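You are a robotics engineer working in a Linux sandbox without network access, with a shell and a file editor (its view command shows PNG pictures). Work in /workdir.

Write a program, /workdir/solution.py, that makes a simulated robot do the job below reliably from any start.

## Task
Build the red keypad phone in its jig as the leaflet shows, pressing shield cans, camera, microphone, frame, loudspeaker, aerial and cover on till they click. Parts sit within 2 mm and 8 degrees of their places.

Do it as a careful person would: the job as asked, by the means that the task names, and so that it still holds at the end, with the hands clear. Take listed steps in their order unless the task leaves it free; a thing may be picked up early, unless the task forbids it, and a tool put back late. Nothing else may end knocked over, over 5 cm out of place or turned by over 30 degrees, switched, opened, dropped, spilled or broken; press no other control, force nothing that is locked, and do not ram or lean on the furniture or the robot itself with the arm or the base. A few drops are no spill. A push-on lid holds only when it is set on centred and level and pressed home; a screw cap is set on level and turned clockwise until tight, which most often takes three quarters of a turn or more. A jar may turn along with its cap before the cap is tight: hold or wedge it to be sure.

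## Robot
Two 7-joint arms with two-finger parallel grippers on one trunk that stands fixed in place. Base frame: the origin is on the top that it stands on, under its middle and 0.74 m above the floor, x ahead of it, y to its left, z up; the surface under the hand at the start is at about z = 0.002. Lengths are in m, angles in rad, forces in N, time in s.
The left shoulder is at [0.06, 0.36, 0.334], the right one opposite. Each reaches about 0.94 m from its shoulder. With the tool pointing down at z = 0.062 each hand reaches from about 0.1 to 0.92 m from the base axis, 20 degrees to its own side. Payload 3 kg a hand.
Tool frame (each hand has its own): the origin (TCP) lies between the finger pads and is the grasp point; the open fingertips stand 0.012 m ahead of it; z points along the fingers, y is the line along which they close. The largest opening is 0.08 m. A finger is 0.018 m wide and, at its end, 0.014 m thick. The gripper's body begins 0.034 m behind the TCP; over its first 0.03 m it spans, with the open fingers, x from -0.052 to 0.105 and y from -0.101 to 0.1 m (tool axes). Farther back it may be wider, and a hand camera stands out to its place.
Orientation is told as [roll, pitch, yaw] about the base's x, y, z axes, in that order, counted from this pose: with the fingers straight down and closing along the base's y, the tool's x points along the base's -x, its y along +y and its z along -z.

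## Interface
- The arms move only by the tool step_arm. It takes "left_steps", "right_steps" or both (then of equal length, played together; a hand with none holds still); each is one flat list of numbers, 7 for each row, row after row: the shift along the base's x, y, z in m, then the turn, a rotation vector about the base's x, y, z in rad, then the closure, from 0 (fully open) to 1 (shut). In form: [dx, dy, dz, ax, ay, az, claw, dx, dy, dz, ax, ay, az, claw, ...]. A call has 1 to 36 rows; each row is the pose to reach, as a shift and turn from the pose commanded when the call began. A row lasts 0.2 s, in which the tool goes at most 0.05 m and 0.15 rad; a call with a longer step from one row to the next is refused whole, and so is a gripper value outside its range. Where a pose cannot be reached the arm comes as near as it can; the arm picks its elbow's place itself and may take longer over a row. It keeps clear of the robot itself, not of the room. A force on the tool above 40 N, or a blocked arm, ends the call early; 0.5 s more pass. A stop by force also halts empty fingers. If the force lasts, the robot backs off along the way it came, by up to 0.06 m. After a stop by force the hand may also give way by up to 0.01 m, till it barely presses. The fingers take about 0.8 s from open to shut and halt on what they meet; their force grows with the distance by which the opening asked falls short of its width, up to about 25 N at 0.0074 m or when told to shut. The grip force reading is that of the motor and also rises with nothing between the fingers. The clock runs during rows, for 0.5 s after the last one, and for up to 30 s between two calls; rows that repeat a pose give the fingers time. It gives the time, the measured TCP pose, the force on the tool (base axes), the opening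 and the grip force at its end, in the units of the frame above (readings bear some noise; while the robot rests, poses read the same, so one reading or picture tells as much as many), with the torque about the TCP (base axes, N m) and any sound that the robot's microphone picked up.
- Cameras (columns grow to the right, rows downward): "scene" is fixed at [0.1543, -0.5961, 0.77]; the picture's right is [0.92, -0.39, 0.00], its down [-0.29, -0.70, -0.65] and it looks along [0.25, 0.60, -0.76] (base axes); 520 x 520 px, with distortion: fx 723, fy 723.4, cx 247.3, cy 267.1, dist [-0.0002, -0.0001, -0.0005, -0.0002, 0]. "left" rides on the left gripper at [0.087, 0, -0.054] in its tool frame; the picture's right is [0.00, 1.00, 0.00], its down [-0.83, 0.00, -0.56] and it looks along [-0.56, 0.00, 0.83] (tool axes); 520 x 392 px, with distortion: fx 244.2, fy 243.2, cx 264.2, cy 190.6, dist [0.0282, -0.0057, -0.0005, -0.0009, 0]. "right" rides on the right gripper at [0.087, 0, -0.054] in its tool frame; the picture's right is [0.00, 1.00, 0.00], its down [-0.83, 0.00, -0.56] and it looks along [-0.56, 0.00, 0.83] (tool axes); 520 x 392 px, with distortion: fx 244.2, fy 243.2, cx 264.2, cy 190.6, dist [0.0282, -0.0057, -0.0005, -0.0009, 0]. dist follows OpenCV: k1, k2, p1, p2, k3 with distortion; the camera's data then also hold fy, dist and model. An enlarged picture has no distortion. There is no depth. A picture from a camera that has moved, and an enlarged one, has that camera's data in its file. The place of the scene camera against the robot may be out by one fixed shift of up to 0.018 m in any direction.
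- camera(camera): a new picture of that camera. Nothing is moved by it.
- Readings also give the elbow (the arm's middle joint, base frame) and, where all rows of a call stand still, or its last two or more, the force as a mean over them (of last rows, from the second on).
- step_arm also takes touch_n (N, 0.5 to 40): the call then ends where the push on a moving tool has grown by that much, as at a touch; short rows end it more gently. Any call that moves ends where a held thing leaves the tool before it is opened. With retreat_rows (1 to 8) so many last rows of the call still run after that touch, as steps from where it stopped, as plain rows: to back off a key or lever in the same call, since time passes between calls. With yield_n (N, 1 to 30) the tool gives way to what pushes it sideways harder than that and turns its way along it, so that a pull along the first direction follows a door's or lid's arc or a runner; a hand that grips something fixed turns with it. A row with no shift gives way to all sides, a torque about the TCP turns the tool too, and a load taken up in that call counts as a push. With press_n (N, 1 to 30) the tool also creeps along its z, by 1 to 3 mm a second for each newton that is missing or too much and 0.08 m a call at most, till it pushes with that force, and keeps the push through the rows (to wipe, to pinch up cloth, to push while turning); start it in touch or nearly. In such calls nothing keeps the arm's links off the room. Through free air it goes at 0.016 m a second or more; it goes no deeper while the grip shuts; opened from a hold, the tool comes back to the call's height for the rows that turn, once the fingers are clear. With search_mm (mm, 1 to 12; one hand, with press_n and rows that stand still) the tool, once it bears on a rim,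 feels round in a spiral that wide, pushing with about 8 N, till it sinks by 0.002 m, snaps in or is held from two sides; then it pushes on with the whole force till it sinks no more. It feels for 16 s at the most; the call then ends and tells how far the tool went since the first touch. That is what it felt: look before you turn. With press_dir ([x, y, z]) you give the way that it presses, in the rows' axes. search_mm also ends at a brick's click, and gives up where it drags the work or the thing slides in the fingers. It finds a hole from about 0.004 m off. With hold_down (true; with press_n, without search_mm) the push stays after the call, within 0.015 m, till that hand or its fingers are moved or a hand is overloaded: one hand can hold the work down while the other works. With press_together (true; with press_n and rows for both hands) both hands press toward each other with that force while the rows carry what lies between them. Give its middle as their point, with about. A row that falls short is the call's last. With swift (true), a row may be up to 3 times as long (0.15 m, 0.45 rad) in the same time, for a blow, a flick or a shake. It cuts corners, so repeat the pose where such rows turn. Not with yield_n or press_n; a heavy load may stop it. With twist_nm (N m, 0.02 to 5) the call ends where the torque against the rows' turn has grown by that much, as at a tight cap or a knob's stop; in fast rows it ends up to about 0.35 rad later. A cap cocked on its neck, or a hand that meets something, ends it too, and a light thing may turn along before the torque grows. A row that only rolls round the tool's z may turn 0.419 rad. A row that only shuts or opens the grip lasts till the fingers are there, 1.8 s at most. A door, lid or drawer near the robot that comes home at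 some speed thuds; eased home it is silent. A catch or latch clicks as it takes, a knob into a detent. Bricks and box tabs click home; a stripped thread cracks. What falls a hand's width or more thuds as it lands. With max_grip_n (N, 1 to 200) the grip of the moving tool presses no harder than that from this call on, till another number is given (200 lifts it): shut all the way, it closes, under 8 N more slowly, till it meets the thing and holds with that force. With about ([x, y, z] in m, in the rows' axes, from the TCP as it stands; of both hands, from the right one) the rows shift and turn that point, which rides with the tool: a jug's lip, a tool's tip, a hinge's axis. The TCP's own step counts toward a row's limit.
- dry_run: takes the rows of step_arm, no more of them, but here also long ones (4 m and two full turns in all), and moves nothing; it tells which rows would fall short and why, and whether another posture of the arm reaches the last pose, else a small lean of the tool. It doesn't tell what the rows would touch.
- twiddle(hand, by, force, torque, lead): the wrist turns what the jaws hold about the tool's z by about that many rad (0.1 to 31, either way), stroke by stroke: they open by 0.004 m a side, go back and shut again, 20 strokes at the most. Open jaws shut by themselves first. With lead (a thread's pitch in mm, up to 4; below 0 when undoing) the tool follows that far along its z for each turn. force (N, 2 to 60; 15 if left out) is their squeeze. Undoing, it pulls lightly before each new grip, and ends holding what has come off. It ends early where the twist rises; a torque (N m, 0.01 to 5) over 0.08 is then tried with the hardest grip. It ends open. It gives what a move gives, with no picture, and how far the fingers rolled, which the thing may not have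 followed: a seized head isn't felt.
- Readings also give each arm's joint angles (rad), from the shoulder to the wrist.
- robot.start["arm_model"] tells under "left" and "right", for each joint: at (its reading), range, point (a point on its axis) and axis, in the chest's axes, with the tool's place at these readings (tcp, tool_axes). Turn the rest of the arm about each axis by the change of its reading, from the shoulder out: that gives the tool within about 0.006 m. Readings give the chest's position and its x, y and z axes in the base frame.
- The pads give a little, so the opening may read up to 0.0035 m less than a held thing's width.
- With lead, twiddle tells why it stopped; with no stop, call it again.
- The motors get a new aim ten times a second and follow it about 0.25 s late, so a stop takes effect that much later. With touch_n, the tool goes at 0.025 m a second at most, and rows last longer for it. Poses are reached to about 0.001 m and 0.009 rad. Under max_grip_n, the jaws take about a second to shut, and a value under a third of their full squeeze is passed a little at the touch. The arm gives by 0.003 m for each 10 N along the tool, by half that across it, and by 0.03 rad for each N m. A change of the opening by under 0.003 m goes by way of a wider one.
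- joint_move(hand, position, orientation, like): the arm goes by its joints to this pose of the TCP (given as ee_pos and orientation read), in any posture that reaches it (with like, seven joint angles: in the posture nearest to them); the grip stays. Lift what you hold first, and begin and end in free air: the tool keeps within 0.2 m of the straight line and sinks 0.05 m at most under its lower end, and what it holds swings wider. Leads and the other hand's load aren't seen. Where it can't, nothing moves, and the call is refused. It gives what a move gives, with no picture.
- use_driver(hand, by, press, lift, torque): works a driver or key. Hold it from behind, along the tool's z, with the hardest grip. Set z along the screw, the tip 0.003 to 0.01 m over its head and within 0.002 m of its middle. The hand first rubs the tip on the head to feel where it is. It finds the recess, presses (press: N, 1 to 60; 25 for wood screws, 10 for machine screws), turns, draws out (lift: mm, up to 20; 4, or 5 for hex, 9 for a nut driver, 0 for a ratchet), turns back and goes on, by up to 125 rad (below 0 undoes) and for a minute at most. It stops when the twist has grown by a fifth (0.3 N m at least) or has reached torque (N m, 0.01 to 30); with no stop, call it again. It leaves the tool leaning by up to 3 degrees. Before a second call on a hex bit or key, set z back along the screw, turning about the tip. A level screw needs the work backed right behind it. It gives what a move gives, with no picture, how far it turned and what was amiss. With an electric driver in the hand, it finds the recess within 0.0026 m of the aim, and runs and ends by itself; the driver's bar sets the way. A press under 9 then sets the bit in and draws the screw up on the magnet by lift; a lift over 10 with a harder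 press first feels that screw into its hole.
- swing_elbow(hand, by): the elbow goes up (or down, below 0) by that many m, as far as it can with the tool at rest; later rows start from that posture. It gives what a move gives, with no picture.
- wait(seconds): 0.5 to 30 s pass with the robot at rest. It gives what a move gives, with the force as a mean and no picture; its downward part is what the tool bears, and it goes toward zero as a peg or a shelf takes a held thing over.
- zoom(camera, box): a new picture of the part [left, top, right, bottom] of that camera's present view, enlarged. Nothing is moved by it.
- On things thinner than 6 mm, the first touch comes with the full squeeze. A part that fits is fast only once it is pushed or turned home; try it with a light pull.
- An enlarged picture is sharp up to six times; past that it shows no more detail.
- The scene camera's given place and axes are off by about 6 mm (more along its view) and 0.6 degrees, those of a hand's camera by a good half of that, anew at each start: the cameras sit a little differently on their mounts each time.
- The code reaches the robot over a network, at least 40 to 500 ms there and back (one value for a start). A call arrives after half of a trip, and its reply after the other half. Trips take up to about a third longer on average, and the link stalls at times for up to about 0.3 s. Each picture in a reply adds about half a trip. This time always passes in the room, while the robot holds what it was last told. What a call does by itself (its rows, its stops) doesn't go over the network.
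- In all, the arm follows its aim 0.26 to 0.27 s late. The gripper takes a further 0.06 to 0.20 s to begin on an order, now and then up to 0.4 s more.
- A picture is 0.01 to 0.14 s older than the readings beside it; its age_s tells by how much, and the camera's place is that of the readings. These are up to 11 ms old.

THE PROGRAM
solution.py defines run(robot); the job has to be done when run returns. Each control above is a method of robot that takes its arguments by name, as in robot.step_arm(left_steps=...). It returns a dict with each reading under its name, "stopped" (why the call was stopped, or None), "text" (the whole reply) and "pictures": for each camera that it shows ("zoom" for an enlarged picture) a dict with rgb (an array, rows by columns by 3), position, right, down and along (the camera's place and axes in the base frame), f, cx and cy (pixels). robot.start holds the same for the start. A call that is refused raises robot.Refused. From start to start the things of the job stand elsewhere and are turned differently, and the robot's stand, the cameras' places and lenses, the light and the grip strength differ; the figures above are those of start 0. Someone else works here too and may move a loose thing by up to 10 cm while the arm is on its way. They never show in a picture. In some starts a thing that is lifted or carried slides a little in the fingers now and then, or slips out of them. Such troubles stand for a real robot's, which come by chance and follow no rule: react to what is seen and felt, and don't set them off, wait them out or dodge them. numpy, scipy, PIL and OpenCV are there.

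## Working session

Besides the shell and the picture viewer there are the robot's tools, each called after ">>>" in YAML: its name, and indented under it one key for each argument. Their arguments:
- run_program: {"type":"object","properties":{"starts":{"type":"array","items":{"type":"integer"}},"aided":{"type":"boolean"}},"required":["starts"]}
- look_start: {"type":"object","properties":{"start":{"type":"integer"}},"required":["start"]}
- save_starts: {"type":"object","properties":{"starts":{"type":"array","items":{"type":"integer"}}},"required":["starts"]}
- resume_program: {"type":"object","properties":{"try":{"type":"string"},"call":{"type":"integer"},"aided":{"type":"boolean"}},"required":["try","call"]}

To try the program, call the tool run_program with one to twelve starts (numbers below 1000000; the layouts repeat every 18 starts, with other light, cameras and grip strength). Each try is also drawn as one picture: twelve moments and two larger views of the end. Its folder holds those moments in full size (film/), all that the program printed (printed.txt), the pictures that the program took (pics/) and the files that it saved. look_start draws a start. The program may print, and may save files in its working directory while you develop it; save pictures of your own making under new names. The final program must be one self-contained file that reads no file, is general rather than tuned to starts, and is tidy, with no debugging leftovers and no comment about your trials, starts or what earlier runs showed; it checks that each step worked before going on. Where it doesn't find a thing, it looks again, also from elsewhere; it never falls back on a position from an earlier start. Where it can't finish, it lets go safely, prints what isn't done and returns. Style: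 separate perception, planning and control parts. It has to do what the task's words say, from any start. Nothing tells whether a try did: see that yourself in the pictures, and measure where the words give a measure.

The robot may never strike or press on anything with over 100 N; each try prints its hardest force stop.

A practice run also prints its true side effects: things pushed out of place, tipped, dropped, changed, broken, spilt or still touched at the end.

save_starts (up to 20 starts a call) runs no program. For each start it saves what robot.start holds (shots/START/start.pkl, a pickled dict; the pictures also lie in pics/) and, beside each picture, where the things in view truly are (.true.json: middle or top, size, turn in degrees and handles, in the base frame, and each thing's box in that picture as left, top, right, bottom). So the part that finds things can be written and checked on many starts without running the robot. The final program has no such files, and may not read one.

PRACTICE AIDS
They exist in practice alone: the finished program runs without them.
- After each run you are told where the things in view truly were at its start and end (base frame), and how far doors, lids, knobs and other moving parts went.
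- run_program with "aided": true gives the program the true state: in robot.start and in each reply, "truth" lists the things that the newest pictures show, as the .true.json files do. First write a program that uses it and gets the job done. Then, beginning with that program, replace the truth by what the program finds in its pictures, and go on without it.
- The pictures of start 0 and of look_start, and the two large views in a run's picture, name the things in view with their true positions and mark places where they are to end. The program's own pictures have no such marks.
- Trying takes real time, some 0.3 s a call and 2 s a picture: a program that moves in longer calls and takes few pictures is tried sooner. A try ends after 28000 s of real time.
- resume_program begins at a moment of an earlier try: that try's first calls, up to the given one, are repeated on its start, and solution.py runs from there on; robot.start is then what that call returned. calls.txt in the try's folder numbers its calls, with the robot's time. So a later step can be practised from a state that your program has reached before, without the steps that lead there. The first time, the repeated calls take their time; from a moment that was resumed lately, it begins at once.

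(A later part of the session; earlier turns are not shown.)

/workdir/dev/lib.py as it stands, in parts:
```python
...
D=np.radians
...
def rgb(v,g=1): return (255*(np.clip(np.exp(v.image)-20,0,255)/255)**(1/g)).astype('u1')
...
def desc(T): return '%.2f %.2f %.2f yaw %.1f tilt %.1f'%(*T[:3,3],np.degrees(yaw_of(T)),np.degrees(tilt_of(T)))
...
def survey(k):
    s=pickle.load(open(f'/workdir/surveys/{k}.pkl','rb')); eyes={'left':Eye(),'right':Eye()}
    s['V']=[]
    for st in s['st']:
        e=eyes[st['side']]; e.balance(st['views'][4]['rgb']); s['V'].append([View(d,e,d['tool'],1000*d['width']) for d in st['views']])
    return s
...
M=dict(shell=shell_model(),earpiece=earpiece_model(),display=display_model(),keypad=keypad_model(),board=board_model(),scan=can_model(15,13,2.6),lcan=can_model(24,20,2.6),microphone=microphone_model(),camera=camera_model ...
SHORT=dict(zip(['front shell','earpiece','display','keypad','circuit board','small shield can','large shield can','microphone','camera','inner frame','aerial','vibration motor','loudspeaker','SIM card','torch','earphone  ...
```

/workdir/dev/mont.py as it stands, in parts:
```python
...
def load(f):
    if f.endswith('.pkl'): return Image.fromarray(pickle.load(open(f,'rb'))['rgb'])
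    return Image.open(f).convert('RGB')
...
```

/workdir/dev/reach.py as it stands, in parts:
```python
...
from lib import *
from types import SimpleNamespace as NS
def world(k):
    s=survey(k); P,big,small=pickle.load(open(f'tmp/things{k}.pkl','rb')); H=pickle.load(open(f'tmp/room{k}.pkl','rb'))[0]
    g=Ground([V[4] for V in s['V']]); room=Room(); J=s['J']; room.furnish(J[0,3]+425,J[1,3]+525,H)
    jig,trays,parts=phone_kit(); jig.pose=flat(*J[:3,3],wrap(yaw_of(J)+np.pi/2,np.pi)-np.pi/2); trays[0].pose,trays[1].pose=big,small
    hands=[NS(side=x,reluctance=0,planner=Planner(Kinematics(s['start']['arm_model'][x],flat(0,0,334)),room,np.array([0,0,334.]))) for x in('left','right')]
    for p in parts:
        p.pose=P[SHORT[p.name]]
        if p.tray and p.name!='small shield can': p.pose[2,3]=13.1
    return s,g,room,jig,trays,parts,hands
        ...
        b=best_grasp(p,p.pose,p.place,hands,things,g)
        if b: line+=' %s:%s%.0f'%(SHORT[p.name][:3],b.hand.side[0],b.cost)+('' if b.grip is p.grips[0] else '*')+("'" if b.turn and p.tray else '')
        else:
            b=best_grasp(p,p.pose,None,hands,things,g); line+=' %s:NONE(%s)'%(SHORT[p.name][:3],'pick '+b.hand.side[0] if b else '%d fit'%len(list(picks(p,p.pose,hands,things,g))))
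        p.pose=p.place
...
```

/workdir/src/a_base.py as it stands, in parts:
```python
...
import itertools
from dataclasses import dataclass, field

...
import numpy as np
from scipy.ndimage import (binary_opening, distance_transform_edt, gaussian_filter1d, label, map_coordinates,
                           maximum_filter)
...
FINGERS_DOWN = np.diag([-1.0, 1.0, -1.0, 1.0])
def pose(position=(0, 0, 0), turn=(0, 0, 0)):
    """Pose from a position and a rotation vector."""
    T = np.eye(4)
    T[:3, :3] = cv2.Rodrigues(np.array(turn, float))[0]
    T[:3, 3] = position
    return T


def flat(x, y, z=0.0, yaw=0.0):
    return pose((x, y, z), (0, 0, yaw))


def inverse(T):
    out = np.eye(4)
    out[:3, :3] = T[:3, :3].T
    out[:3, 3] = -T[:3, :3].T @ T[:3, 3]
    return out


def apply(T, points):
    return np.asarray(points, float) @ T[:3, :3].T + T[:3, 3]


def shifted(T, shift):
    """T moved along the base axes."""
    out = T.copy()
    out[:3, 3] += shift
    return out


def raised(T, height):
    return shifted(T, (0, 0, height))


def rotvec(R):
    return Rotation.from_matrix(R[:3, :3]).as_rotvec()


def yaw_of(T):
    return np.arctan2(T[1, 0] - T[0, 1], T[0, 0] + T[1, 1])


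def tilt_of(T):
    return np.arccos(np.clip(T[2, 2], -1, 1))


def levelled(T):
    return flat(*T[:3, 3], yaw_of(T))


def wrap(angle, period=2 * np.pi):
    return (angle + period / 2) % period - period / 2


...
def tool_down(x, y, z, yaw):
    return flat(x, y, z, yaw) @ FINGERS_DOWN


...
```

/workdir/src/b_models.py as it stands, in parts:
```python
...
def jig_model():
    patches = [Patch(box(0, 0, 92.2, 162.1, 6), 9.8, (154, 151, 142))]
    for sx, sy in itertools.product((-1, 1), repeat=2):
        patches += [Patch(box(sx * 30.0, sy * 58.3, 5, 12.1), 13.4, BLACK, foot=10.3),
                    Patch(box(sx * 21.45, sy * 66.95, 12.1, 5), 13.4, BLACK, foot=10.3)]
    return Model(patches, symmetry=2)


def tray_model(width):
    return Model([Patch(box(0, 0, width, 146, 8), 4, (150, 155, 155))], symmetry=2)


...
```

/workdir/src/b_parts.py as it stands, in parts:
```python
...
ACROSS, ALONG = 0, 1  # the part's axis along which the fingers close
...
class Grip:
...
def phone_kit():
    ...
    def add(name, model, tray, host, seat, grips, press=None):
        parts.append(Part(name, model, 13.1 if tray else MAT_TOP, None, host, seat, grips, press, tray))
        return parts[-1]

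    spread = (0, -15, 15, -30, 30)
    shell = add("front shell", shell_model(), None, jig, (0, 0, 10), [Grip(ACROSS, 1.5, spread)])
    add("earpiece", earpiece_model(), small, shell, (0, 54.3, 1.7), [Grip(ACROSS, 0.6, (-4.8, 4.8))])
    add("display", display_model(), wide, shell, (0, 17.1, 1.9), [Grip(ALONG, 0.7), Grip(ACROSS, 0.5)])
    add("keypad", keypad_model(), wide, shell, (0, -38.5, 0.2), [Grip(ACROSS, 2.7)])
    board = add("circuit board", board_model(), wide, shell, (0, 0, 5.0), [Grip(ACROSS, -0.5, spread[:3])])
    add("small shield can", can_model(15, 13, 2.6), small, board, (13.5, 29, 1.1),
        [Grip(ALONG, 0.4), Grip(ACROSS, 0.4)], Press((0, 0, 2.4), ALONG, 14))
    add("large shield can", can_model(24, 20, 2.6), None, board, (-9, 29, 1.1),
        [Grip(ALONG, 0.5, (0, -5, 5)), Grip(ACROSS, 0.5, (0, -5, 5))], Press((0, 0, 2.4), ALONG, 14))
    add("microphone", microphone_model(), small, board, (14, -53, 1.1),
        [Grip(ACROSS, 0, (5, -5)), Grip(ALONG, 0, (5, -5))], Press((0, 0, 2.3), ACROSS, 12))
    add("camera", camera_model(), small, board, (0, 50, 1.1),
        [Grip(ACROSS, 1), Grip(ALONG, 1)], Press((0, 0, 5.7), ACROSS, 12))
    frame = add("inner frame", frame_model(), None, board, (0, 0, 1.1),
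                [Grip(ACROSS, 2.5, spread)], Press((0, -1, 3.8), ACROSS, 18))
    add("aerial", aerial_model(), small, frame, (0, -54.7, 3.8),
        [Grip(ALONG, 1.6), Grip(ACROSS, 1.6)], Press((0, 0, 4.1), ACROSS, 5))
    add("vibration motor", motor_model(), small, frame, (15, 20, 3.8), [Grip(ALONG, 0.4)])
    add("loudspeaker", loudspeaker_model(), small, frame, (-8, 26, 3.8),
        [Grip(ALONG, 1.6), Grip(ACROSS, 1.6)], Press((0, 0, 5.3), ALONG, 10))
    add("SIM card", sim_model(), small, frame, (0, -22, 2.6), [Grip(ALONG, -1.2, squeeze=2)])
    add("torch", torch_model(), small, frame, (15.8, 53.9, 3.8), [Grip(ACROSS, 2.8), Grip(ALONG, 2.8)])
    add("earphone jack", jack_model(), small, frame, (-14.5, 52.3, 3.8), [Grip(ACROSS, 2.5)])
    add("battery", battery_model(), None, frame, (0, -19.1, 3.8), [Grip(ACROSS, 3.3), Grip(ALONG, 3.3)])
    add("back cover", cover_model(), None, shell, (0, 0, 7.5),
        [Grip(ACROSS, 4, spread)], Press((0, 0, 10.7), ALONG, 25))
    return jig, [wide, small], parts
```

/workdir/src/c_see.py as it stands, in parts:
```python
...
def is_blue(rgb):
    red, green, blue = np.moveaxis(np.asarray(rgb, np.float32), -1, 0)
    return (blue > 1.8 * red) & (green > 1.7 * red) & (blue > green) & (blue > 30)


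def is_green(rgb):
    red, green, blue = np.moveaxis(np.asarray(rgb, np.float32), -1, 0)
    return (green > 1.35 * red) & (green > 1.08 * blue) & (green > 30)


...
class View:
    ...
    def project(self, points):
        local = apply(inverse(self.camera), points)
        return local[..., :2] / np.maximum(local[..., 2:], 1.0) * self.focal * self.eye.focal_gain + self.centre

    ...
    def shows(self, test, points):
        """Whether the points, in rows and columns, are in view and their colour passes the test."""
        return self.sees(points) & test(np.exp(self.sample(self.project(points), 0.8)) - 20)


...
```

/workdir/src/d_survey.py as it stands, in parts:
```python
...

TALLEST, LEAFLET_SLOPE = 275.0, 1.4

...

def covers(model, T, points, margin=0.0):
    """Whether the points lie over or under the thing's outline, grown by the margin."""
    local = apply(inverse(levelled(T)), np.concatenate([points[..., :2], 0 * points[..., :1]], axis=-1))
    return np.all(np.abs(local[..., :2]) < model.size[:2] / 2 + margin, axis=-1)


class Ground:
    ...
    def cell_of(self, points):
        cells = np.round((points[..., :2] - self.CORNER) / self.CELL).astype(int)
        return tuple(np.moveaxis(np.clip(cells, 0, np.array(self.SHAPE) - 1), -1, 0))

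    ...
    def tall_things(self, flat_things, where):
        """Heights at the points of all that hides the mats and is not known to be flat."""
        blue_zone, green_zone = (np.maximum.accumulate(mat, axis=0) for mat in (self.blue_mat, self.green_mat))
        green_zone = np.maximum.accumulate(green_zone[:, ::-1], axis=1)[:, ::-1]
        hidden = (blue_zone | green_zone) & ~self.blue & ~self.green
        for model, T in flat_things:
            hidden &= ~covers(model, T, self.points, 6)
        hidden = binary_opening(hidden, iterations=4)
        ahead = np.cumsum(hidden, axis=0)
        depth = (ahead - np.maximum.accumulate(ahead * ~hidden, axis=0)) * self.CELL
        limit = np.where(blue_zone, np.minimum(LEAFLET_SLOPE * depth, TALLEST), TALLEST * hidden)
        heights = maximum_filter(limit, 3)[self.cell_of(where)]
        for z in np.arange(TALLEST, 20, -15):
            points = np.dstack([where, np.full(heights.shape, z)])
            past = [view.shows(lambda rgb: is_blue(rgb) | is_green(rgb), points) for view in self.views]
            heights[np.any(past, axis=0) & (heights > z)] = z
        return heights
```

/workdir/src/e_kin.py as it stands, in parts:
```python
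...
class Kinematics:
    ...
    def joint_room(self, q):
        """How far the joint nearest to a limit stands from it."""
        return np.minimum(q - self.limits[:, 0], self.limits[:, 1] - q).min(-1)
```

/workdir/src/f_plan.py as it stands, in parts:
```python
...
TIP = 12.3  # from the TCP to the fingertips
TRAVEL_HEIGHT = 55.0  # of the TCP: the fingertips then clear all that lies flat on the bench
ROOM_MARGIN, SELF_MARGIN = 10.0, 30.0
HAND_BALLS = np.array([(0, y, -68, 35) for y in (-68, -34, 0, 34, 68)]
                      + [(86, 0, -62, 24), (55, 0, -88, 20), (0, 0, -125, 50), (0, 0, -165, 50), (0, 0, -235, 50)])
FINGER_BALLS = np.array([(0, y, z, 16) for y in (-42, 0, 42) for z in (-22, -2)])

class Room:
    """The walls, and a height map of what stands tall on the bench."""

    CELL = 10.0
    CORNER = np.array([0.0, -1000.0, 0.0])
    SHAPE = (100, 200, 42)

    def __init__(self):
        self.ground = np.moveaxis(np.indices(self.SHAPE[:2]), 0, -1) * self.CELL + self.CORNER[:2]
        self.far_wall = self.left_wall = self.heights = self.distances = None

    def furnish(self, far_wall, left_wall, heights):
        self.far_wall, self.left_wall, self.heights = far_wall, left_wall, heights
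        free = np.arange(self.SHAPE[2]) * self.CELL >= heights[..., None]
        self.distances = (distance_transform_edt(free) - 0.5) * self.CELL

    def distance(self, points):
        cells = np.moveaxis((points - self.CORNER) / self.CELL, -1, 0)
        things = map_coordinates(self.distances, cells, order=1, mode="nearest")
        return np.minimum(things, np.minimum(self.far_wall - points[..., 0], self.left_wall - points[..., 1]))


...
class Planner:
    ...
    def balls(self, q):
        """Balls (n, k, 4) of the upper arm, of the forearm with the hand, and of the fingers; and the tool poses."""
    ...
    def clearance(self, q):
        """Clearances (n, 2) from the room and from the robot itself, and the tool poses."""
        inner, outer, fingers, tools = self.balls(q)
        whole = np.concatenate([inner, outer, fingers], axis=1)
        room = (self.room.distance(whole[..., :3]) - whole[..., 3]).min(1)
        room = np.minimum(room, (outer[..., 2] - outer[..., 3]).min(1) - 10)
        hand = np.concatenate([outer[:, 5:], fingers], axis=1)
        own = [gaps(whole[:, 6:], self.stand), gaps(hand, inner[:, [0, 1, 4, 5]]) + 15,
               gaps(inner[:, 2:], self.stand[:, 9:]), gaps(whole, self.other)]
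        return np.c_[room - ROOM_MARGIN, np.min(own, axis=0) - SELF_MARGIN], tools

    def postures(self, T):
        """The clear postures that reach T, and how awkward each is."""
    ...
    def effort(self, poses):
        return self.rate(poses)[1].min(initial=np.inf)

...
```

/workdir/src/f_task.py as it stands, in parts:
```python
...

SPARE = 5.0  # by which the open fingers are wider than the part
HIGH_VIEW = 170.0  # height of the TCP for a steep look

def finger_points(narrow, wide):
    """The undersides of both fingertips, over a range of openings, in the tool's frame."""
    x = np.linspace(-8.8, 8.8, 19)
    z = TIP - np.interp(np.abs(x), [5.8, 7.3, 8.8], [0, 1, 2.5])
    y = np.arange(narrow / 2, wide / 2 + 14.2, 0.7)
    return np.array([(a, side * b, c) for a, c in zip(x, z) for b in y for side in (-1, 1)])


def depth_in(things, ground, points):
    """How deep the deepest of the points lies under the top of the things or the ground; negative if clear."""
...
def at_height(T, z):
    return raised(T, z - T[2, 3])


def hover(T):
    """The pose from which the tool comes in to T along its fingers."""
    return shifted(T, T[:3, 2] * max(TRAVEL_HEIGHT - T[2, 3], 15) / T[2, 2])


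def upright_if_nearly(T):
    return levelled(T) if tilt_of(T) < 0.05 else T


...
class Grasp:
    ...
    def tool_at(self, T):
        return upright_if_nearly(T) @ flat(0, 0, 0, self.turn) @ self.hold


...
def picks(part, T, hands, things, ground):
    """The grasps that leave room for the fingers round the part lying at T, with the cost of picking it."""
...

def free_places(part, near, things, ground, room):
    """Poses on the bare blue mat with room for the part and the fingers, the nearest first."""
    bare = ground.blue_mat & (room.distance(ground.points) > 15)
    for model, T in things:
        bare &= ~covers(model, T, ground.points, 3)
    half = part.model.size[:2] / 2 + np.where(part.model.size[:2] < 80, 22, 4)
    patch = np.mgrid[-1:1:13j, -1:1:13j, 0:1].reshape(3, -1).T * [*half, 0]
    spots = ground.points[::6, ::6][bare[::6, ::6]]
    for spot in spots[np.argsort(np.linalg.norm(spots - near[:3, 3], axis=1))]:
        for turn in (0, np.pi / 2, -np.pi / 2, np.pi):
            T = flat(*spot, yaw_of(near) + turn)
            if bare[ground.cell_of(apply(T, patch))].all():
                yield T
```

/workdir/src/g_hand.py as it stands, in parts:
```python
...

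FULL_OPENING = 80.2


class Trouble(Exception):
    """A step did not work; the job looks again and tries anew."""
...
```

```bash
cd /workdir; cat > tmp/t.py <<'E'
import sys; sys.path.insert(0,'/workdir/dev')
from reach import *
def why(k,name):
    s,g,room,jig,trays,parts,hands=world(k); J=jig.pose[:2,3]
    for p in parts:
        if SHORT[p.name]==name: break
        p.pose=p.place
    things=[(x.model,x.pose) for x in [jig,*trays,*parts] if x is not p]; print('==',k,name,desc(p.pose),'relJ',p.pose[:2,3]-J); seen=set()
    for gr in picks(p,p.pose,hands,things,g):
        T=gr.tool_at(p.pose); key=(gr.hand.side,round(np.degrees(yaw_of(T@FINGERS_DOWN))))
        if key in seen: continue
        seen.add(key); pl=gr.hand.planner; out=''
        for X in (hover(T),T):
            q=pl.kinematics.postures(X); q=q[pl.kinematics.joint_room(q)>.03]
            if len(q):
                c=pl.clearance(q)[0]; i=c.min(1).argmax(); b=np.concatenate(pl.balls(q[i])[:3],1)[0]; d=room.distance(b[:,:3])-b[:,3]; j=d.argmin(); out+=' | n%d room %.0f self %.0f ball %d at %s'%(len(q),*c[i],j,(b[j,:3]-[*J,0]).round())
            else: out+=' | unreachable'
        print('  ',key,out)
for k,n in((1,'keypad'),(1,'jack'),(3,'frame'),(4,'keypad'),(4,'cover'),(4,'battery'),(7,'keypad'),(7,'cover'),(8,'cover'),(10,'cover'),(12,'cover'),(15,'battery'),(16,'lcan')): why(k,n)
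E
python tmp/t.py 2>&1 | cut -c1-170
```

```text
== 1 keypad 148.00 80.00 13.10 yaw -116.0 tilt 0.0 relJ [-165.48   63.25]
   ('left', -26)  | n123 room 68 self -4 ball 0 at [-308.  368.  334.] | n128 room 41 self -4 ball 0 at [-274.  400.  334.]
   ('right', -26)  | n39 room 68 self -4 ball 2 at [  33. -303.  484.] | n36 room 41 self -4 ball 2 at [  46. -297.  454.]
   ('left', 154)  | n121 room 68 self -4 ball 0 at [-308.  368.  334.] | n126 room 41 self -4 ball 0 at [-274.  400.  334.]
   ('right', 154)  | n59 room 68 self -4 ball 1 at [-204. -410.  334.] | n55 room 41 self -4 ball 1 at [-206. -413.  334.]
== 1 jack 311.00 -237.00 13.10 yaw -89.0 tilt 0.0 relJ [  -2.48 -253.75]
   ('left', 1)  | n43 room -9 self 1 ball 11 at [  -1. -322.  123.] | n42 room -10 self -3 ball 11 at [  -1. -322.   96.]
   ('right', 1)  | n86 room -9 self -1 ball 11 at [  -1. -322.  123.] | n97 room -10 self -1 ball 11 at [  -1. -322.   96.]
   ('left', -179)  | n43 room -9 self 1 ball 15 at [  -1. -322.  123.] | n42 room -10 self -3 ball 15 at [  -1. -322.   96.]
   ('right', -179)  | n100 room -9 self -1 ball 15 at [  -1. -322.  123.] | n106 room -10 self 50 ball 15 at [  -1. -322.   96.]
== 3 frame 469.00 106.00 2.00 yaw -3.0 tilt 0.0 relJ [156.05  85.47]
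   ('left', 87)  | n45 room 17 self 160 ball 22 at [198.  83.  57.] | n40 room -4 self 166 ball 11 at [224.  82.  85.]
   ('right', 87)  | n42 room 17 self 209 ball 22 at [198.  83.  57.] | n39 room -4 self 5 ball 11 at [224.  82.  85.]
   ('left', -93)  | n56 room 17 self 160 ball 26 at [198.  83.  57.] | n51 room -4 self 166 ball 15 at [224.  82.  85.]
   ('right', -93)  | n27 room 17 self 209 ball 26 at [198.  83.  57.] | n25 room -4 self 166 ball 15 at [224.  82.  85.]
== 4 keypad 107.00 477.00 13.10 yaw -98.0 tilt 0.0 relJ [-158.55  106.7 ]
   ('left', -8)  | unreachable | n5 room 41 self -75 ball 6 at [-174.  193.  235.]
   ('right', -8)  | unreachable | unreachable
   ('left', 172)  | unreachable | n10 room 41 self -75 ball 16 at [-73.  95.  90.]
   ('right', 172)  | unreachable | unreachable
== 4 cover 400.03 227.93 2.00 yaw -8.1 tilt 0.0 relJ [ 134.48 -142.38]
   ('left', 82)  | n80 room 11 self 96 ball 11 at [ 202. -152.  123.] | n91 room -10 self 94 ball 22 at [ 176. -148.   20.]
   ('right', 82)  | n38 room 11 self 103 ball 11 at [ 202. -152.  123.] | n39 room -10 self 3 ball 22 at [ 176. -148.   20.]
   ('left', -98)  | n88 room 11 self 96 ball 15 at [ 202. -152.  123.] | n93 room -10 self 94 ball 26 at [ 176. -148.   20.]
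   ('right', -98)  | n20 room 11 self 103 ball 15 at [ 202. -152.  123.] | n21 room -10 self 3 ball 26 at [ 176. -148.   20.]
== 4 battery 443.00 84.00 2.00 yaw -72.0 tilt 0.0 relJ [ 177.45 -286.3 ]
   ('left', 18)  | n53 room 15 self 15 ball 11 at [ 198. -351.  123.] | n52 room 10 self 64 ball 26 at [ 164. -246.   20.]
   ('right', 18)  | n46 room 1 self 37 ball 10 at [ 107. -443.  335.] | n47 room -15 self 73 ball 10 at [ 132. -445.  302.]
   ('left', -162)  | n53 room -2 self 158 ball 16 at [ 259. -260.  117.] | n52 room -10 self 164 ball 16 at [ 259. -260.   80.]
   ('right', -162)  | n46 room -2 self 37 ball 16 at [ 259. -260.  117.] | n47 room -15 self 73 ball 10 at [ 132. -445.  302.]
   ('left', -72)  | n53 room 3 self 158 ball 15 at [ 242. -265.  123.] | n52 room -12 self 164 ball 15 at [ 242. -265.   86.]
   ('right', -72)  | n32 room 1 self 37 ball 10 at [ 107. -443.  335.] | n32 room -19 self 61 ball 10 at [ 125. -444.  302.]
   ('left', 108)  | n38 room 3 self 158 ball 11 at [ 242. -265.  123.] | n40 room -12 self 164 ball 11 at [ 242. -265.   86.]
   ('right', 108)  | n46 room 1 self 37 ball 10 at [ 107. -443.  335.] | n47 room -15 self 73 ball 10 at [ 132. -445.  302.]
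== 7 keypad 169.00 523.00 13.10 yaw -113.0 tilt 0.0 relJ [-146.25  106.91]
   ('left', -23)  | n72 room 68 self -4 ball 9 at [-205.  204.  262.] | n49 room 41 self -7 ball 6 at [-170.  191.  235.]
   ('right', -23)  | unreachable | unreachable
   ('left', 157)  | n88 room 68 self -4 ball 16 at [-67.  73. 117.] | n58 room 41 self -7 ball 16 at [-67.  73.  90.]
   ('right', 157)  | unreachable | unreachable
== 7 cover 453.22 357.48 2.00 yaw 0.3 tilt 0.0 relJ [137.96 -58.61]
   ('left', 90)  | n66 room 13 self 179 ball 11 at [206. -58. 123.] | n76 room -8 self 179 ball 11 at [206. -58.  86.]
   ('right', 90)  | unreachable | unreachable
   ('left', -90)  | n80 room 13 self 179 ball 15 at [206. -58. 123.] | n83 room -8 self 179 ball 15 at [206. -58.  86.]
   ('right', -90)  | unreachable | unreachable
== 8 cover 487.35 -326.94 2.00 yaw -85.1 tilt 0.0 relJ [ 170.81 -347.53]
   ('left', 5)  | unreachable | unreachable
   ('right', 5)  | n62 room -3 self 18 ball 11 at [ 177. -415.  123.] | n68 room -5 self 34 ball 11 at [ 177. -415.   86.]
   ('left', -175)  | unreachable | unreachable
   ('right', -175)  | n46 room -4 self 132 ball 9 at [  62. -381.  262.] | n52 room -5 self 198 ball 15 at [ 177. -415.   86.]
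== 10 cover 455.37 -58.19 2.00 yaw -4.3 tilt 0.0 relJ [140.94 -79.11]
   ('left', 86)  | n28 room 16 self 17 ball 11 at [209. -84. 123.] | n33 room -4 self -4 ball 11 at [209. -84.  86.]
   ('right', 86)  | n49 room 16 self 167 ball 11 at [209. -84. 123.] | n46 room -4 self 172 ball 11 at [209. -84.  86.]
   ('left', -94)  | n41 room 16 self 17 ball 15 at [209. -84. 123.] | n45 room -4 self -4 ball 15 at [209. -84.  86.]
   ('right', -94)  | n38 room 16 self 167 ball 15 at [209. -84. 123.] | n35 room -4 self 172 ball 15 at [209. -84.  86.]
== 12 cover 451.10 258.19 2.00 yaw 5.2 tilt 0.0 relJ [138.13 -61.11]
   ('left', 95)  | n59 room 11 self 41 ball 11 at [206. -55. 123.] | n77 room -9 self 182 ball 11 at [206. -55.  86.]
   ('right', 95)  | n33 room 11 self 123 ball 11 at [206. -55. 123.] | n33 room -9 self 122 ball 11 at [206. -55.  86.]
   ('left', -85)  | n72 room 11 self 41 ball 15 at [206. -55. 123.] | n82 room -9 self 182 ball 15 at [206. -55.  86.]
   ('right', -85)  | n17 room 11 self 123 ball 15 at [206. -55. 123.] | n17 room -9 self 122 ball 15 at [206. -55.  86.]
== 15 battery 117.00 -60.00 0.00 yaw 140.0 tilt 0.0 relJ [-202.51 -134.41]
   ('left', -130)  | n57 room 68 self -54 ball 0 at [-240.  342.  334.] | n84 room 29 self -52 ball 1 at [-265.  345.  334.]
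   ('right', -130)  | n133 room 68 self -54 ball 9 at [-111. -202.  262.] | n131 room 11 self -52 ball 2 at [  63. -512.  351.]
   ('left', 50)  | n45 room 68 self -54 ball 0 at [-240.  342.  334.] | n74 room 29 self -52 ball 1 at [-265.  345.  334.]
   ('right', 50)  | n123 room 68 self -54 ball 9 at [-111. -202.  262.] | n116 room 11 self -52 ball 2 at [  63. -512.  351.]
   ('left', 140)  | n57 room 68 self -4 ball 1 at [-256.  345.  334.] | n85 room 29 self -4 ball 0 at [-238.  342.  334.]
   ('right', 140)  | n126 room 68 self -4 ball 0 at [-223. -387.  334.] | n132 room 29 self -4 ball 6 at [-132. -187.  223.]
   ('left', -40)  | n57 room 68 self -61 ball 0 at [-240.  342.  334.] | n85 room 29 self -59 ball 1 at [-265.  345.  334.]
   ('right', -40)  | n117 room 68 self -61 ball 9 at [-102. -187.  262.] | n125 room -55 self -59 ball 2 at [  52. -539.  287.]
== 16 lcan 110.00 -54.00 0.00 yaw 110.0 tilt 0.0 relJ [-205.58 -123.7 ]
   ('left', 110)  | n57 room 68 self -15 ball 1 at [-238.  348.  334.] | n76 room 26 self -14 ball 1 at [-218.  337.  334.]
   ('right', 110)  | n123 room 68 self -15 ball 0 at [-228. -376.  334.] | n130 room 26 self -14 ball 0 at [-196. -431.  334.]
   ('left', -70)  | n65 room 68 self -26 ball 0 at [-229.  344.  334.] | n86 room 26 self -26 ball 0 at [-210.  330.  334.]
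   ('right', -70)  | n114 room 65 self -26 ball 2 at [  62. -492.  409.] | n123 room -21 self -26 ball 2 at [  66. -509.  314.]
   ('left', -160)  | n63 room 68 self -36 ball 0 at [-221.  339.  334.] | n72 room 26 self -35 ball 0 at [-206.  323.  334.]
   ('right', -160)  | n120 room 68 self -36 ball 9 at [-118. -196.  262.] | n114 room -21 self -35 ball 2 at [  66. -509.  314.]
   ('left', 20)  | n45 room 68 self -36 ball 1 at [-264.  350.  334.] | n71 room 26 self -35 ball 0 at [-228.  344.  334.]
   ('right', 20)  | n130 room 68 self -36 ball 9 at [-118. -196.  262.] | n129 room -21 self -35 ball 2 at [  66. -509.  314.]
```

```bash
cd /workdir; cat > tmp/t.py <<'E'
import sys; sys.path.insert(0,'/workdir/dev')
from reach import *
for k in (4,15):
    s=survey(k); print(k,s['truth'].get('leaflet'),s['J'][:3,3])
for k in range(18):
    s=survey(k); P,_,_=pickle.load(open(f'tmp/things{k}.pkl','rb')); J=s['J'][:2,3]; line='%2d'%k
    for n in('frame','cover','shell','battery'):
        T=P[n]; x=np.arange(150,300.)+J[0]; pts=np.dstack([x[None],np.full((1,150),T[1,3]),np.full((1,150),2.)]); b=np.any([v.shows(is_blue,pts) for V in s['V'] for v in V[:4]],0)[0]
        foot=x[np.flatnonzero(b)[-1]] if b.any() else 0
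        line+=' | %s gap %3.0f yaw %4.0f'%(n,foot-T[0,3],np.degrees(wrap(yaw_of(T),np.pi)))
    print(line)
s=survey(4); t=s['truth']['leaflet']; c=np.array(t['centre'])*1000; sz=np.array(t['size'])*1000; print(c,sz,t['yaw'])
ims=[]
for st in (1,2,5):
    v=s['V'][st][4]; im=rgb(v).copy(); T=flat(c[0],c[1],0,D(t['yaw'])); a,b=sz[0]/2,sz[1]/2
    cs=np.array([(x,y,z) for x in(-a,a) for y in(-b,b) for z in(2,2+sz[2])]); px=v.project(apply(T,cs))
    for i in range(8):
        for j in range(i):
            if np.sum(cs[i]!=cs[j])==1 or (cs[i][0]==cs[j][0]) or (cs[i][1]==cs[j][1] and 0): cv2.line(im,tuple(np.int32(px[i]).tolist()),tuple(np.int32(px[j]).tolist()),(255,0,0),1)
    ims.append(im)
Image.fromarray(np.hstack(ims)).save('tmp/a.png')
E
python tmp/t.py
```

```text
4 {'name': 'leaflet', 'centre': [0.552, 0.355, 0.135], 'size': [0.42, 0.193, 0.265], 'yaw': -90.0, 'tilt': 0, 'foot_top_z': [0.002, 0.267]} [265.55 370.3    2.  ]
15 {'name': 'leaflet', 'centre': [0.604, 0.042, 0.135], 'size': [0.42, 0.193, 0.265], 'yaw': -91.0, 'tilt': 0, 'foot_top_z': [0.002, 0.267]} [319.51  74.41   2.  ]
 0 | frame gap  85 yaw   -2 | cover gap  93 yaw  -39 | shell gap  79 yaw   65 | battery gap -421 yaw   -4
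 1 | frame gap  85 yaw  -31 | cover gap  79 yaw   14 | shell gap  93 yaw  -79 | battery gap 384 yaw   80
 2 | frame gap  80 yaw  -15 | cover gap  78 yaw   -4 | shell gap -450 yaw  -90 | battery gap 207 yaw   70
 3 | frame gap  61 yaw   -3 | cover gap 151 yaw   -6 | shell gap 159 yaw   11 | battery gap 387 yaw  -71
 4 | frame gap  78 yaw    7 | cover gap  58 yaw   -8 | shell gap 113 yaw  -47 | battery gap 122 yaw  -72
 5 | frame gap  72 yaw  -19 | cover gap  85 yaw   -4 | shell gap 183 yaw   15 | battery gap 182 yaw   10
 6 | frame gap  94 yaw    7 | cover gap  87 yaw  -28 | shell gap 169 yaw  -35 | battery gap 328 yaw   40
 7 | frame gap 125 yaw   15 | cover gap  55 yaw    0 | shell gap 191 yaw  -90 | battery gap 176 yaw   12
 8 | frame gap  87 yaw    7 | cover gap -487 yaw  -85 | shell gap 127 yaw   21 | battery gap 187 yaw  -78
 9 | frame gap  63 yaw   -5 | cover gap  75 yaw   15 | shell gap 106 yaw    5 | battery gap 221 yaw   41
10 | frame gap 124 yaw   24 | cover gap  62 yaw   -4 | shell gap  66 yaw  -34 | battery gap 366 yaw   89
11 | frame gap 112 yaw    8 | cover gap  96 yaw  -14 | shell gap 124 yaw   47 | battery gap 192 yaw  -57
12 | frame gap  70 yaw  -13 | cover gap  59 yaw    5 | shell gap 175 yaw    0 | battery gap 183 yaw  -30
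13 | frame gap  96 yaw   24 | cover gap  68 yaw   -1 | shell gap 129 yaw  -24 | battery gap 433 yaw  -43
14 | frame gap  76 yaw  -29 | cover gap 117 yaw   -1 | shell gap 119 yaw   83 | battery gap 147 yaw   19
15 | frame gap 109 yaw   -5 | cover gap  76 yaw    5 | shell gap 142 yaw  -90 | battery gap 393 yaw  -40
16 | frame gap  79 yaw  -23 | cover gap  95 yaw   13 | shell gap  69 yaw  -62 | battery gap 111 yaw    2
17 | frame gap  92 yaw    8 | cover gap  68 yaw    0 | shell gap 132 yaw   36 | battery gap 199 yaw  -77
[552. 355. 135.] [420. 193. 265.] -90.0
```

View /workdir/tmp/a.png

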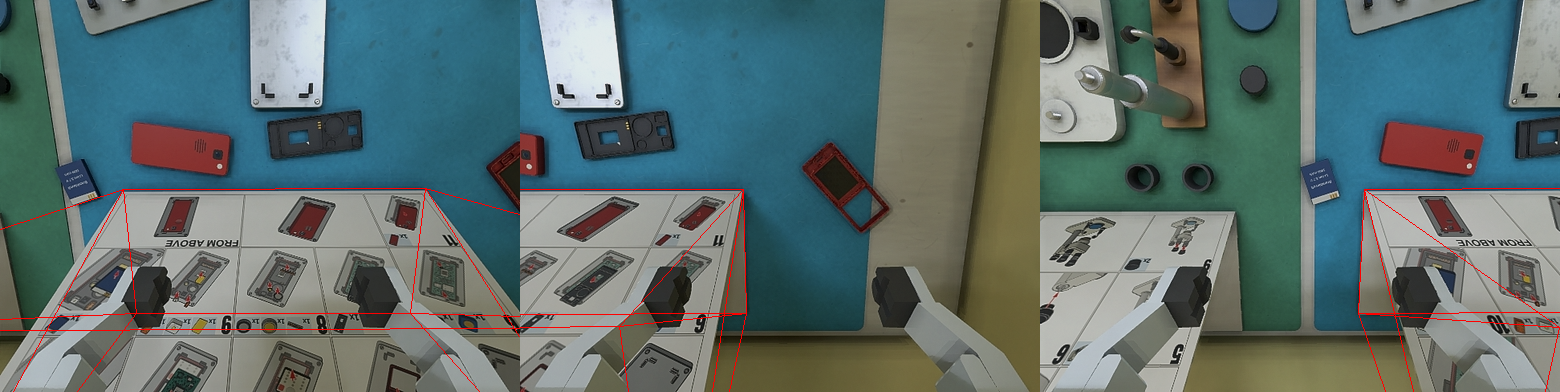

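```bash
cd /workdir
python - <<'E'
s=open('/workdir/src/f_task.py').read()
a=s.index('def hover(T):'); b=s.index('def free_places')
s=s[:a]+'''def backed(T, distance):
    return shifted(T, -distance * T[:3, 2])


def hover(T):
    return at_height(backed(T, 10), max(TRAVEL_HEIGHT, T[2, 3] + 15))


def upright_if_nearly(T):
    return levelled(T) if tilt_of(T) < 0.05 else T


def turned_about(point, turn):
    return pose(point) @ pose(turn=turn) @ pose(-np.array(point))


@dataclass
class Grasp:
    grip: Grip
    width: float
    opening: float
    turn: float  # by which a symmetric part is taken round
    hold: np.ndarray  # the tool's pose on the turned part, once that is in the fingers
    skew: np.ndarray  # from there to the tool's pose while the fingers close
    cost: float
    hand: object = None

    def tool_at(self, T):
        return upright_if_nearly(T) @ flat(0, 0, 0, self.turn) @ self.hold @ self.skew


def grasps(part, leaning):
    """All ways to lay the fingers on a part, with how much each is disliked.

    Skewed ones keep the hand's body off a thing beside the part. Leaning ones only serve to lay it elsewhere.
    """
    symmetry = part.model.symmetry or 8
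    for (rank, grip), step, flip in itertools.product(enumerate(part.grips), range(symmetry), (0, np.pi)):
        width, turn = part.model.size[grip.axis], 2 * np.pi * step / symmetry
        yaw = flip + (np.pi / 2 if grip.axis == ACROSS else 0)
        for shift in grip.shifts:
            hold = tool_down(*((0, shift) if grip.axis == ACROSS else (shift, 0)), grip.tip + TIP, yaw)
            dislike = (abs(shift) - abs(grip.shifts[0])) / 10
            dislike += 0 if leaning else 3 * rank + 5 * bool(step and part.tray)
            yield Grasp(grip, width, width + SPARE, turn, hold, np.eye(4), dislike)
            for side, roll in itertools.product((-1, 1), (0, 0.05, 0.1)) if part.model.radius > 60 else ():
                skew = turned_about((0, 0, TIP), (side * roll, 0, 0)) @ pose((0, side * (37.5 - width / 2), 0))
                yield Grasp(grip, width, FULL_OPENING, turn, hold, skew, dislike + 2 + 20 * roll)
        for lean in np.radians([-45, -30, -15, 15, 30, 45]) if leaning else ():
            corner = np.array([-5.5 * np.sign(lean), 0, TIP])
            hold = tool_down(0, 0, -3, yaw) @ pose(turn=(0, lean, 0)) @ pose(-corner)
            yield Grasp(grip, width, width + SPARE + 1, turn, hold, np.eye(4), 1 + 4 * abs(lean))


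def pad_contact(model, axis, tool):
    """The area of the pad that meets less of the part; the tool's pose is in the part's frame."""
    length, height = model.size[1 - axis], model.patches[0].z
    sides = np.mgrid[-1:1:2j, -length / 2 + 0.25:length / 2:0.5, 0.1:height:0.2].reshape(3, 2, -1).T
    sides[..., 0] *= model.size[axis] / 2
    x, _, z = apply(inverse(tool), sides[..., [axis, 1 - axis, 2]]).T
    return 0.1 * np.sum((np.abs(x) < 8.8) & (z < tip_line(x)) & (z > -5.3), axis=1).min()


def make_room(part, grasp, T, things, ground):
    """Raises the grasp until the fingers clear all round the part at T. False if too little is left to hold."""
    tool = grasp.tool_at(T)
    depth = depth_in(things, ground, apply(tool, finger_points(grasp.width, grasp.opening + 1)))
    lift = max(0, depth + (0.25 if part.model.size[2] > 2 and part.model.patches[0].z > 2 else -0.3))
    plain = pad_contact(part.model, grasp.grip.axis, raised(levelled_tool(grasp.hold), 0))
    grasp.hold = raised(grasp.hold, lift / T[2, 2])
    contact = pad_contact(part.model, grasp.grip.axis, grasp.hold @ grasp.skew)
    wanted = min(part.model.size[1 - grasp.grip.axis], 14) * min(part.model.patches[0].z, 2.2)
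    grasp.cost += 0.3 * lift + 8 * max(0, 1 - contact / wanted)
    grasp.cost += sum(4 for failed in part.failed_grasps if np.abs(failed - tool)[:3, :3].max() < 0.2)
    return contact > 0.45 * wanted


def release_pose(part, grasp, held, T, things, ground):
    """Where the tool lets go of a part that is to lie at T; held is the part's pose in the tool's frame."""
    exact = T @ inverse(held)
    turn = rotvec(exact @ inverse(levelled_tool(exact)))
    limit = 0.35 if part.model.radius > 20 or tilt_of(grasp.hold @ FINGERS_DOWN) > 0.1 else 0.0
    tool = pose(turn=turn * min(1, limit / (np.linalg.norm(turn) + 1e-9))) @ levelled_tool(exact)
    tool = shifted(tool, T[:3, 3] - (tool @ held)[:3, 3])
    outline = part.model.patches[0].outline
    sag = T[2, 3] - apply(tool @ held, np.c_[outline, 0 * outline[:, 0]])[:, 2].min()
    depth = depth_in(things, ground, apply(tool, finger_points(grasp.width, grasp.width + SPARE)))
    return raised(tool, max(depth, sag - 0.5) + 0.5)


def best_grasp(part, start, goal, hands, things, ground, leaning=False):
    """The cheapest grasp that takes the part from start to goal; None if there is none. The goal may be None."""
    best, bound = None, 30.0
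    for grasp in sorted(grasps(part, leaning), key=lambda grasp: grasp.cost):
        if grasp.cost >= bound or not make_room(part, grasp, start, things, ground):
            continue
        stops = [grasp.tool_at(start)]
        if goal is not None:
            stops.append(release_pose(part, grasp, inverse(grasp.hold), goal, things, ground))
            grasp.cost += 0.6 * ((stops[1] @ inverse(grasp.hold))[2, 3] - goal[2, 3])
        for hand in hands:
            cost = grasp.cost + hand.reluctance
            for tool in stops:
                cost += hand.planner.effort([hover(tool), tool]) if cost < bound else 0
            if cost < bound:
                best, bound = replace(grasp, hand=hand, cost=cost), cost
    return best


'''+s[b:]
s=s.replace('''    plain = pad_contact(part.model, grasp.grip.axis, raised(levelled_tool(grasp.hold), 0))
''','').replace('part.model.size[2] > 2 and part.model.patches[0].z > 2','part.model.patches[0].z > 2')
s=s.replace('''def finger_points(narrow, wide):''','''def tip_line(x):
    """How far ahead of the TCP the rounded fingertip reaches, across its width."""
    return TIP - np.interp(np.abs(x), [5.8, 7.3, 8.8], [0, 1, 2.5])


def finger_points(narrow, wide):''').replace('''    z = TIP - np.interp(np.abs(x), [5.8, 7.3, 8.8], [0, 1, 2.5])
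    y = np.arange(narrow / 2, wide / 2 + 14.2, 0.7)
    return np.array([(a, side * b, c) for a, c in zip(x, z) for b in y for side in (-1, 1)])''','''    y = np.arange(narrow / 2, wide / 2 + 14.2, 0.7)
    x, y = (grid.ravel() for grid in np.meshgrid(x, np.r_[-y, y]))
    return np.c_[x, y, tip_line(x)]''')
s=s.replace('''def upright_if_nearly(T):''','''def levelled_tool(T):
    return levelled(T @ FINGERS_DOWN) @ FINGERS_DOWN


def upright_if_nearly(T):''')
s=s.replace('SPARE = 5.0 ','FULL_OPENING = 80.2\nSPARE = 5.0 ')
open('/workdir/src/f_task.py','w').write(s)
s=open('/workdir/src/g_hand.py').read()
s=s.replace('FULL_OPENING = 80.2\n\n\n','\n')
open('/workdir/src/g_hand.py','w').write(s)
s=open('/workdir/src/a_base.py').read()
s=s.replace('import dataclass, field','import dataclass, field, replace')
open('/workdir/src/a_base.py','w').write(s)
s=open('/workdir/src/f_plan.py').read()
s=s.replace('ROOM_MARGIN, SELF_MARGIN = 10.0, 30.0','ROOM_MARGIN, SELF_MARGIN = 3.0, 30.0')
s=s.replace('''HAND_BALLS = np.array([(0, y, -68, 35) for y in (-68, -34, 0, 34, 68)]
''','''HAND_BALLS = np.array([(0, y, -68, 34) for y in (-68, -34, 0, 34, 68)]
                      + [(x, y, -46, 12) for x in (-16, 16) for y in (-89, 89)]
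''')
s=s.replace('''FINGER_BALLS = np.array([(0, y, z, 16) for y in (-42, 0, 42) for z in (-22, -2)])''','''FINGER_BALLS = np.array([(0, y, z, r) for y in (-44, 0, 44) for z, r in ((-24, 16), (0, 11))])''')
s=s.replace('''    CELL = 10.0
    CORNER = np.array([0.0, -1000.0, 0.0])
    SHAPE = (100, 200, 42)''','''    CELL = 5.0
    CORNER = np.array([50.0, -800.0, 0.0])
    SHAPE = (150, 360, 76)''')
s=s.replace('''        room = (self.room.distance(whole[..., :3]) - whole[..., 3]).min(1)
        room = np.minimum(room, (outer[..., 2] - outer[..., 3]).min(1) - 10)''','''        room = (self.room.distance(whole[..., :3]) - np.where(whole[..., 3] > 40, 1.15, 1) * whole[..., 3]).min(1)
        room = np.minimum(room, (outer[..., 2] - outer[..., 3]).min(1) - 17)''')
open('/workdir/src/f_plan.py','w').write(s)
s=open('/workdir/src/b_parts.py').read()
s=s.replace('[Grip(ACROSS, 2.7)]','[Grip(ACROSS, 2.7), Grip(ALONG, 2.7)]').replace('[Grip(ACROSS, 2.5)])','[Grip(ACROSS, 2.5), Grip(ALONG, 2.5)])').replace('[Grip(ALONG, -1.2, squeeze=2)])','\n        [Grip(ALONG, -1.2, squeeze=2), Grip(ACROSS, -3, squeeze=2)])').replace('2.6), \n','2.6),\n')
open('/workdir/src/b_parts.py','w').write(s)
s=open('/workdir/dev/reach.py').read()
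s=s.replace("H=pickle.load(open(f'tmp/room{k}.pkl','rb'))[0]\n","\n").replace("room=Room(); J=s['J']; room.furnish(J[0,3]+425,J[1,3]+525,H)","""room=Room(); J=s['J']
    if k==11: big,small=flat(*P['display'][:2,3],2,yaw_of(P['display'])+D(4)),flat(*apply(P['speaker'],(25,0,0))[:2],2,yaw_of(P['speaker']))
    f=f'tmp/room5_{k}.pkl'
    if not os.path.exists(f): pickle.dump(g.tall_things([(M[n],T) for n,T in P.items()]+[(tray_model(236),big),(tray_model(186),small),(jig_model(),J)],room.ground),open(f,'wb'))
    room.furnish(J[0,3]+425,J[1,3]+525,pickle.load(open(f,'rb')))""").replace('from types','import os\nfrom types')
s=s.replace("b=best_grasp(p,p.pose,None,hands,things,g); line+=' %s:NONE(%s)'%(SHORT[p.name][:3],'pick '+b.hand.side[0] if b else '%d fit'%len(list(picks(p,p.pose,hands,things,g))))","b=best_grasp(p,p.pose,None,hands,things,g,True); line+=' %s:%s'%(SHORT[p.name][:3].upper(),'(%s%.0f lean%.0f)'%(b.hand.side[0],b.cost,np.degrees(tilt_of(b.hold@FINGERS_DOWN))) if b else 'NONE')")
s=s.replace('''+("'" if b.turn and p.tray else '')''','''+("'" if b.turn and p.tray else '')+('~%.0f'%np.degrees(tilt_of(b.skew)) if b.opening>80 else '')''')
open('/workdir/dev/reach.py','w').write(s)
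s=open('/workdir/src/d_survey.py').read()
s=s.replace('TALLEST, LEAFLET_SLOPE = 275.0, 1.4','TALLEST, LEAFLET_SLOPE = 275.0, 1.38').replace("heights = maximum_filter(limit, 3)[self.cell_of(where)]","heights = limit[self.cell_of(where)]")
s=s.replace('''view.shows(lambda rgb: is_blue(rgb) | is_green(rgb), points)''','''view.shows(is_low, points)''').replace('''def covers(''','''def is_low(rgb):
    """Nothing tall on the bench is blue or green."""
    return is_green(rgb) | ((rgb[..., 2] > 1.6 * rgb[..., 0]) & (rgb[..., 2] > 60))


def covers(''')
open('/workdir/src/d_survey.py','w').write(s)
E
sed -i 's/^from scipy.ndimage import (binary_opening, distance_transform_edt, gaussian_filter1d, label, map_coordinates,/from scipy.ndimage import binary_opening, distance_transform_edt, gaussian_filter1d, label, map_coordinates/; /^                           maximum_filter)/d' src/a_base.py
(OMP_NUM_THREADS=1 python dev/reach.py 0 1 2 3 4 5 6 7 8 & OMP_NUM_THREADS=1 python dev/reach.py 9 10 11 12 13 14 15 16 17; wait) | sort -n
```

```text
 0  she:l0 ear:l4 dis:r6 key:r6 boa:r3 sca:l2 LCA:NONE mic:r3 cam:l2 fra:r1 aer:l3 mot:l2 spe:r2 sim:l6 tor:r1 jac:l1 bat:l2 cov:l0 2s
 1  she:l1 ear:r4 dis:r6 key:l11* boa:r3 sca:l2 lca:l7* mic:r3 cam:l3 fra:r1 aer:l2 mot:l2 spe:l1 sim:l5 tor:l1 jac:l1 bat:r2 cov:l1 2s
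 2  she:l2 ear:r4 dis:r6 key:r6 boa:l4 sca:r2 LCA:NONE mic:r3 cam:l2 fra:r1 aer:r5 mot:r3 spe:r1 sim:r6 tor:r1 jac:l2 bat:r0 cov:r1 2s
 3  she:l0 ear:l4 dis:r6 key:r6 boa:r4 sca:l2 LCA:NONE mic:l5 cam:l3 fra:l4~0 aer:r3 mot:l3 spe:l2 sim:l5 tor:r2 jac:l4 bat:r4 cov:l0 2s
 4  she:l2 ear:r10 dis:l10 KEY:(l7 lean15) boa:l6 sca:l5 LCA:NONE mic:r10 cam:l5 fra:l7 aer:r8 mot:l6 spe:l5 sim:r10 tor:r7 jac:l4 bat:l5 cov:l6~0 5s
 5  she:l0 ear:l4 dis:r6 key:r6 boa:r4 sca:l2 lca:r8* mic:l4 cam:l5* fra:l2 aer:l3 mot:l2 spe:l2 sim:l5 tor:l2 jac:l4 bat:l0 cov:l1 2s
 6  she:r0 ear:l4 dis:r6 key:r6 boa:r3 sca:l2 LCA:NONE mic:l5 cam:l2 fra:r0 aer:r3 mot:l3 spe:l2 sim:l6 tor:r2 jac:l2 bat:r1 cov:l0 2s
 7  she:l2 ear:l7 dis:l9 key:l13* boa:l4 sca:l4 LCA:(r3 lean0) mic:l7 cam:l4 fra:l2 aer:l8 mot:l5 spe:l4 sim:l7 tor:l4 jac:l4 bat:l3 cov:l6~0 4s
 8  she:r0 ear:l4 dis:r6 key:r6 boa:r4 sca:l2 lca:r3 mic:r4 cam:l2 fra:l1 aer:r3 mot:l2 spe:l2 sim:l6 tor:r2 jac:l1 bat:l0 cov:r6~0 3s
 9  she:l0 ear:r5 dis:r6 key:r6 boa:r3 sca:l2 LCA:NONE mic:r5 cam:l2 fra:r3~0 aer:l4 mot:l3 spe:r3 sim:l6 tor:r4 jac:l1 bat:l1 cov:l1 3s
10  she:l0 ear:l4 dis:r6 key:r6 boa:r3 sca:l2 lca:r8* mic:r4 cam:l5* fra:r0 aer:l2 mot:l2 spe:l1 sim:l5 tor:l1 jac:l3 bat:r2 cov:r4~0 3s
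11  she:l0 ear:l4 dis:r6 key:r6 boa:r3 sca:l2 LCA:(r11 lean45) mic:r4 cam:l2 fra:r0 aer:r3 mot:l3 spe:l2 sim:r7 tor:r1 jac:l2 bat:l0 cov:l0 2s
12  she:l3 ear:r5 dis:l9 key:l9 boa:l5 sca:r2 LCA:NONE mic:r5 cam:r2 fra:l4 aer:r3 mot:r3 spe:r2 sim:r6 tor:r2 jac:r1 bat:l2 cov:r5~0 4s
13  she:l0 ear:l4 dis:r6 key:r6 boa:r3 sca:l2 lca:l4 mic:r4 cam:l5* fra:r0 aer:l3 mot:l2 spe:l1 sim:l5 tor:l2 jac:l2 bat:r3 cov:l2 2s
14  she:l0 ear:r4 dis:r6 key:r6 boa:r4 sca:l2 lca:l4 mic:l5 cam:l2 fra:r1 aer:l3 mot:l2 spe:l2 sim:l5 tor:r2 jac:l1 bat:l0 cov:l0 2s
15  she:l0 ear:r4 dis:r7 key:r6 boa:r4 sca:l2 lca:r3 mic:r3 cam:l5* fra:l0 aer:l3 mot:l2 spe:l1 sim:l5 tor:r1 jac:l2 BAT:(r7 lean15) cov:r1 2s
16  she:l3 ear:r4 dis:r7 key:r6 boa:r3 sca:l2 LCA:(r14 lean15) mic:r3 cam:r2 fra:r1 aer:r2 mot:l2 spe:l1 sim:l5 tor:r1 jac:l1 bat:l0 cov:r1 3s
17  she:l0 ear:l4 dis:r6 key:r6 boa:r3 sca:l2 lca:l3 mic:l4 cam:l5* fra:r1 aer:r3 mot:l3 spe:l2 sim:l5 tor:r2 jac:l4 bat:l0 cov:l2 2s
```

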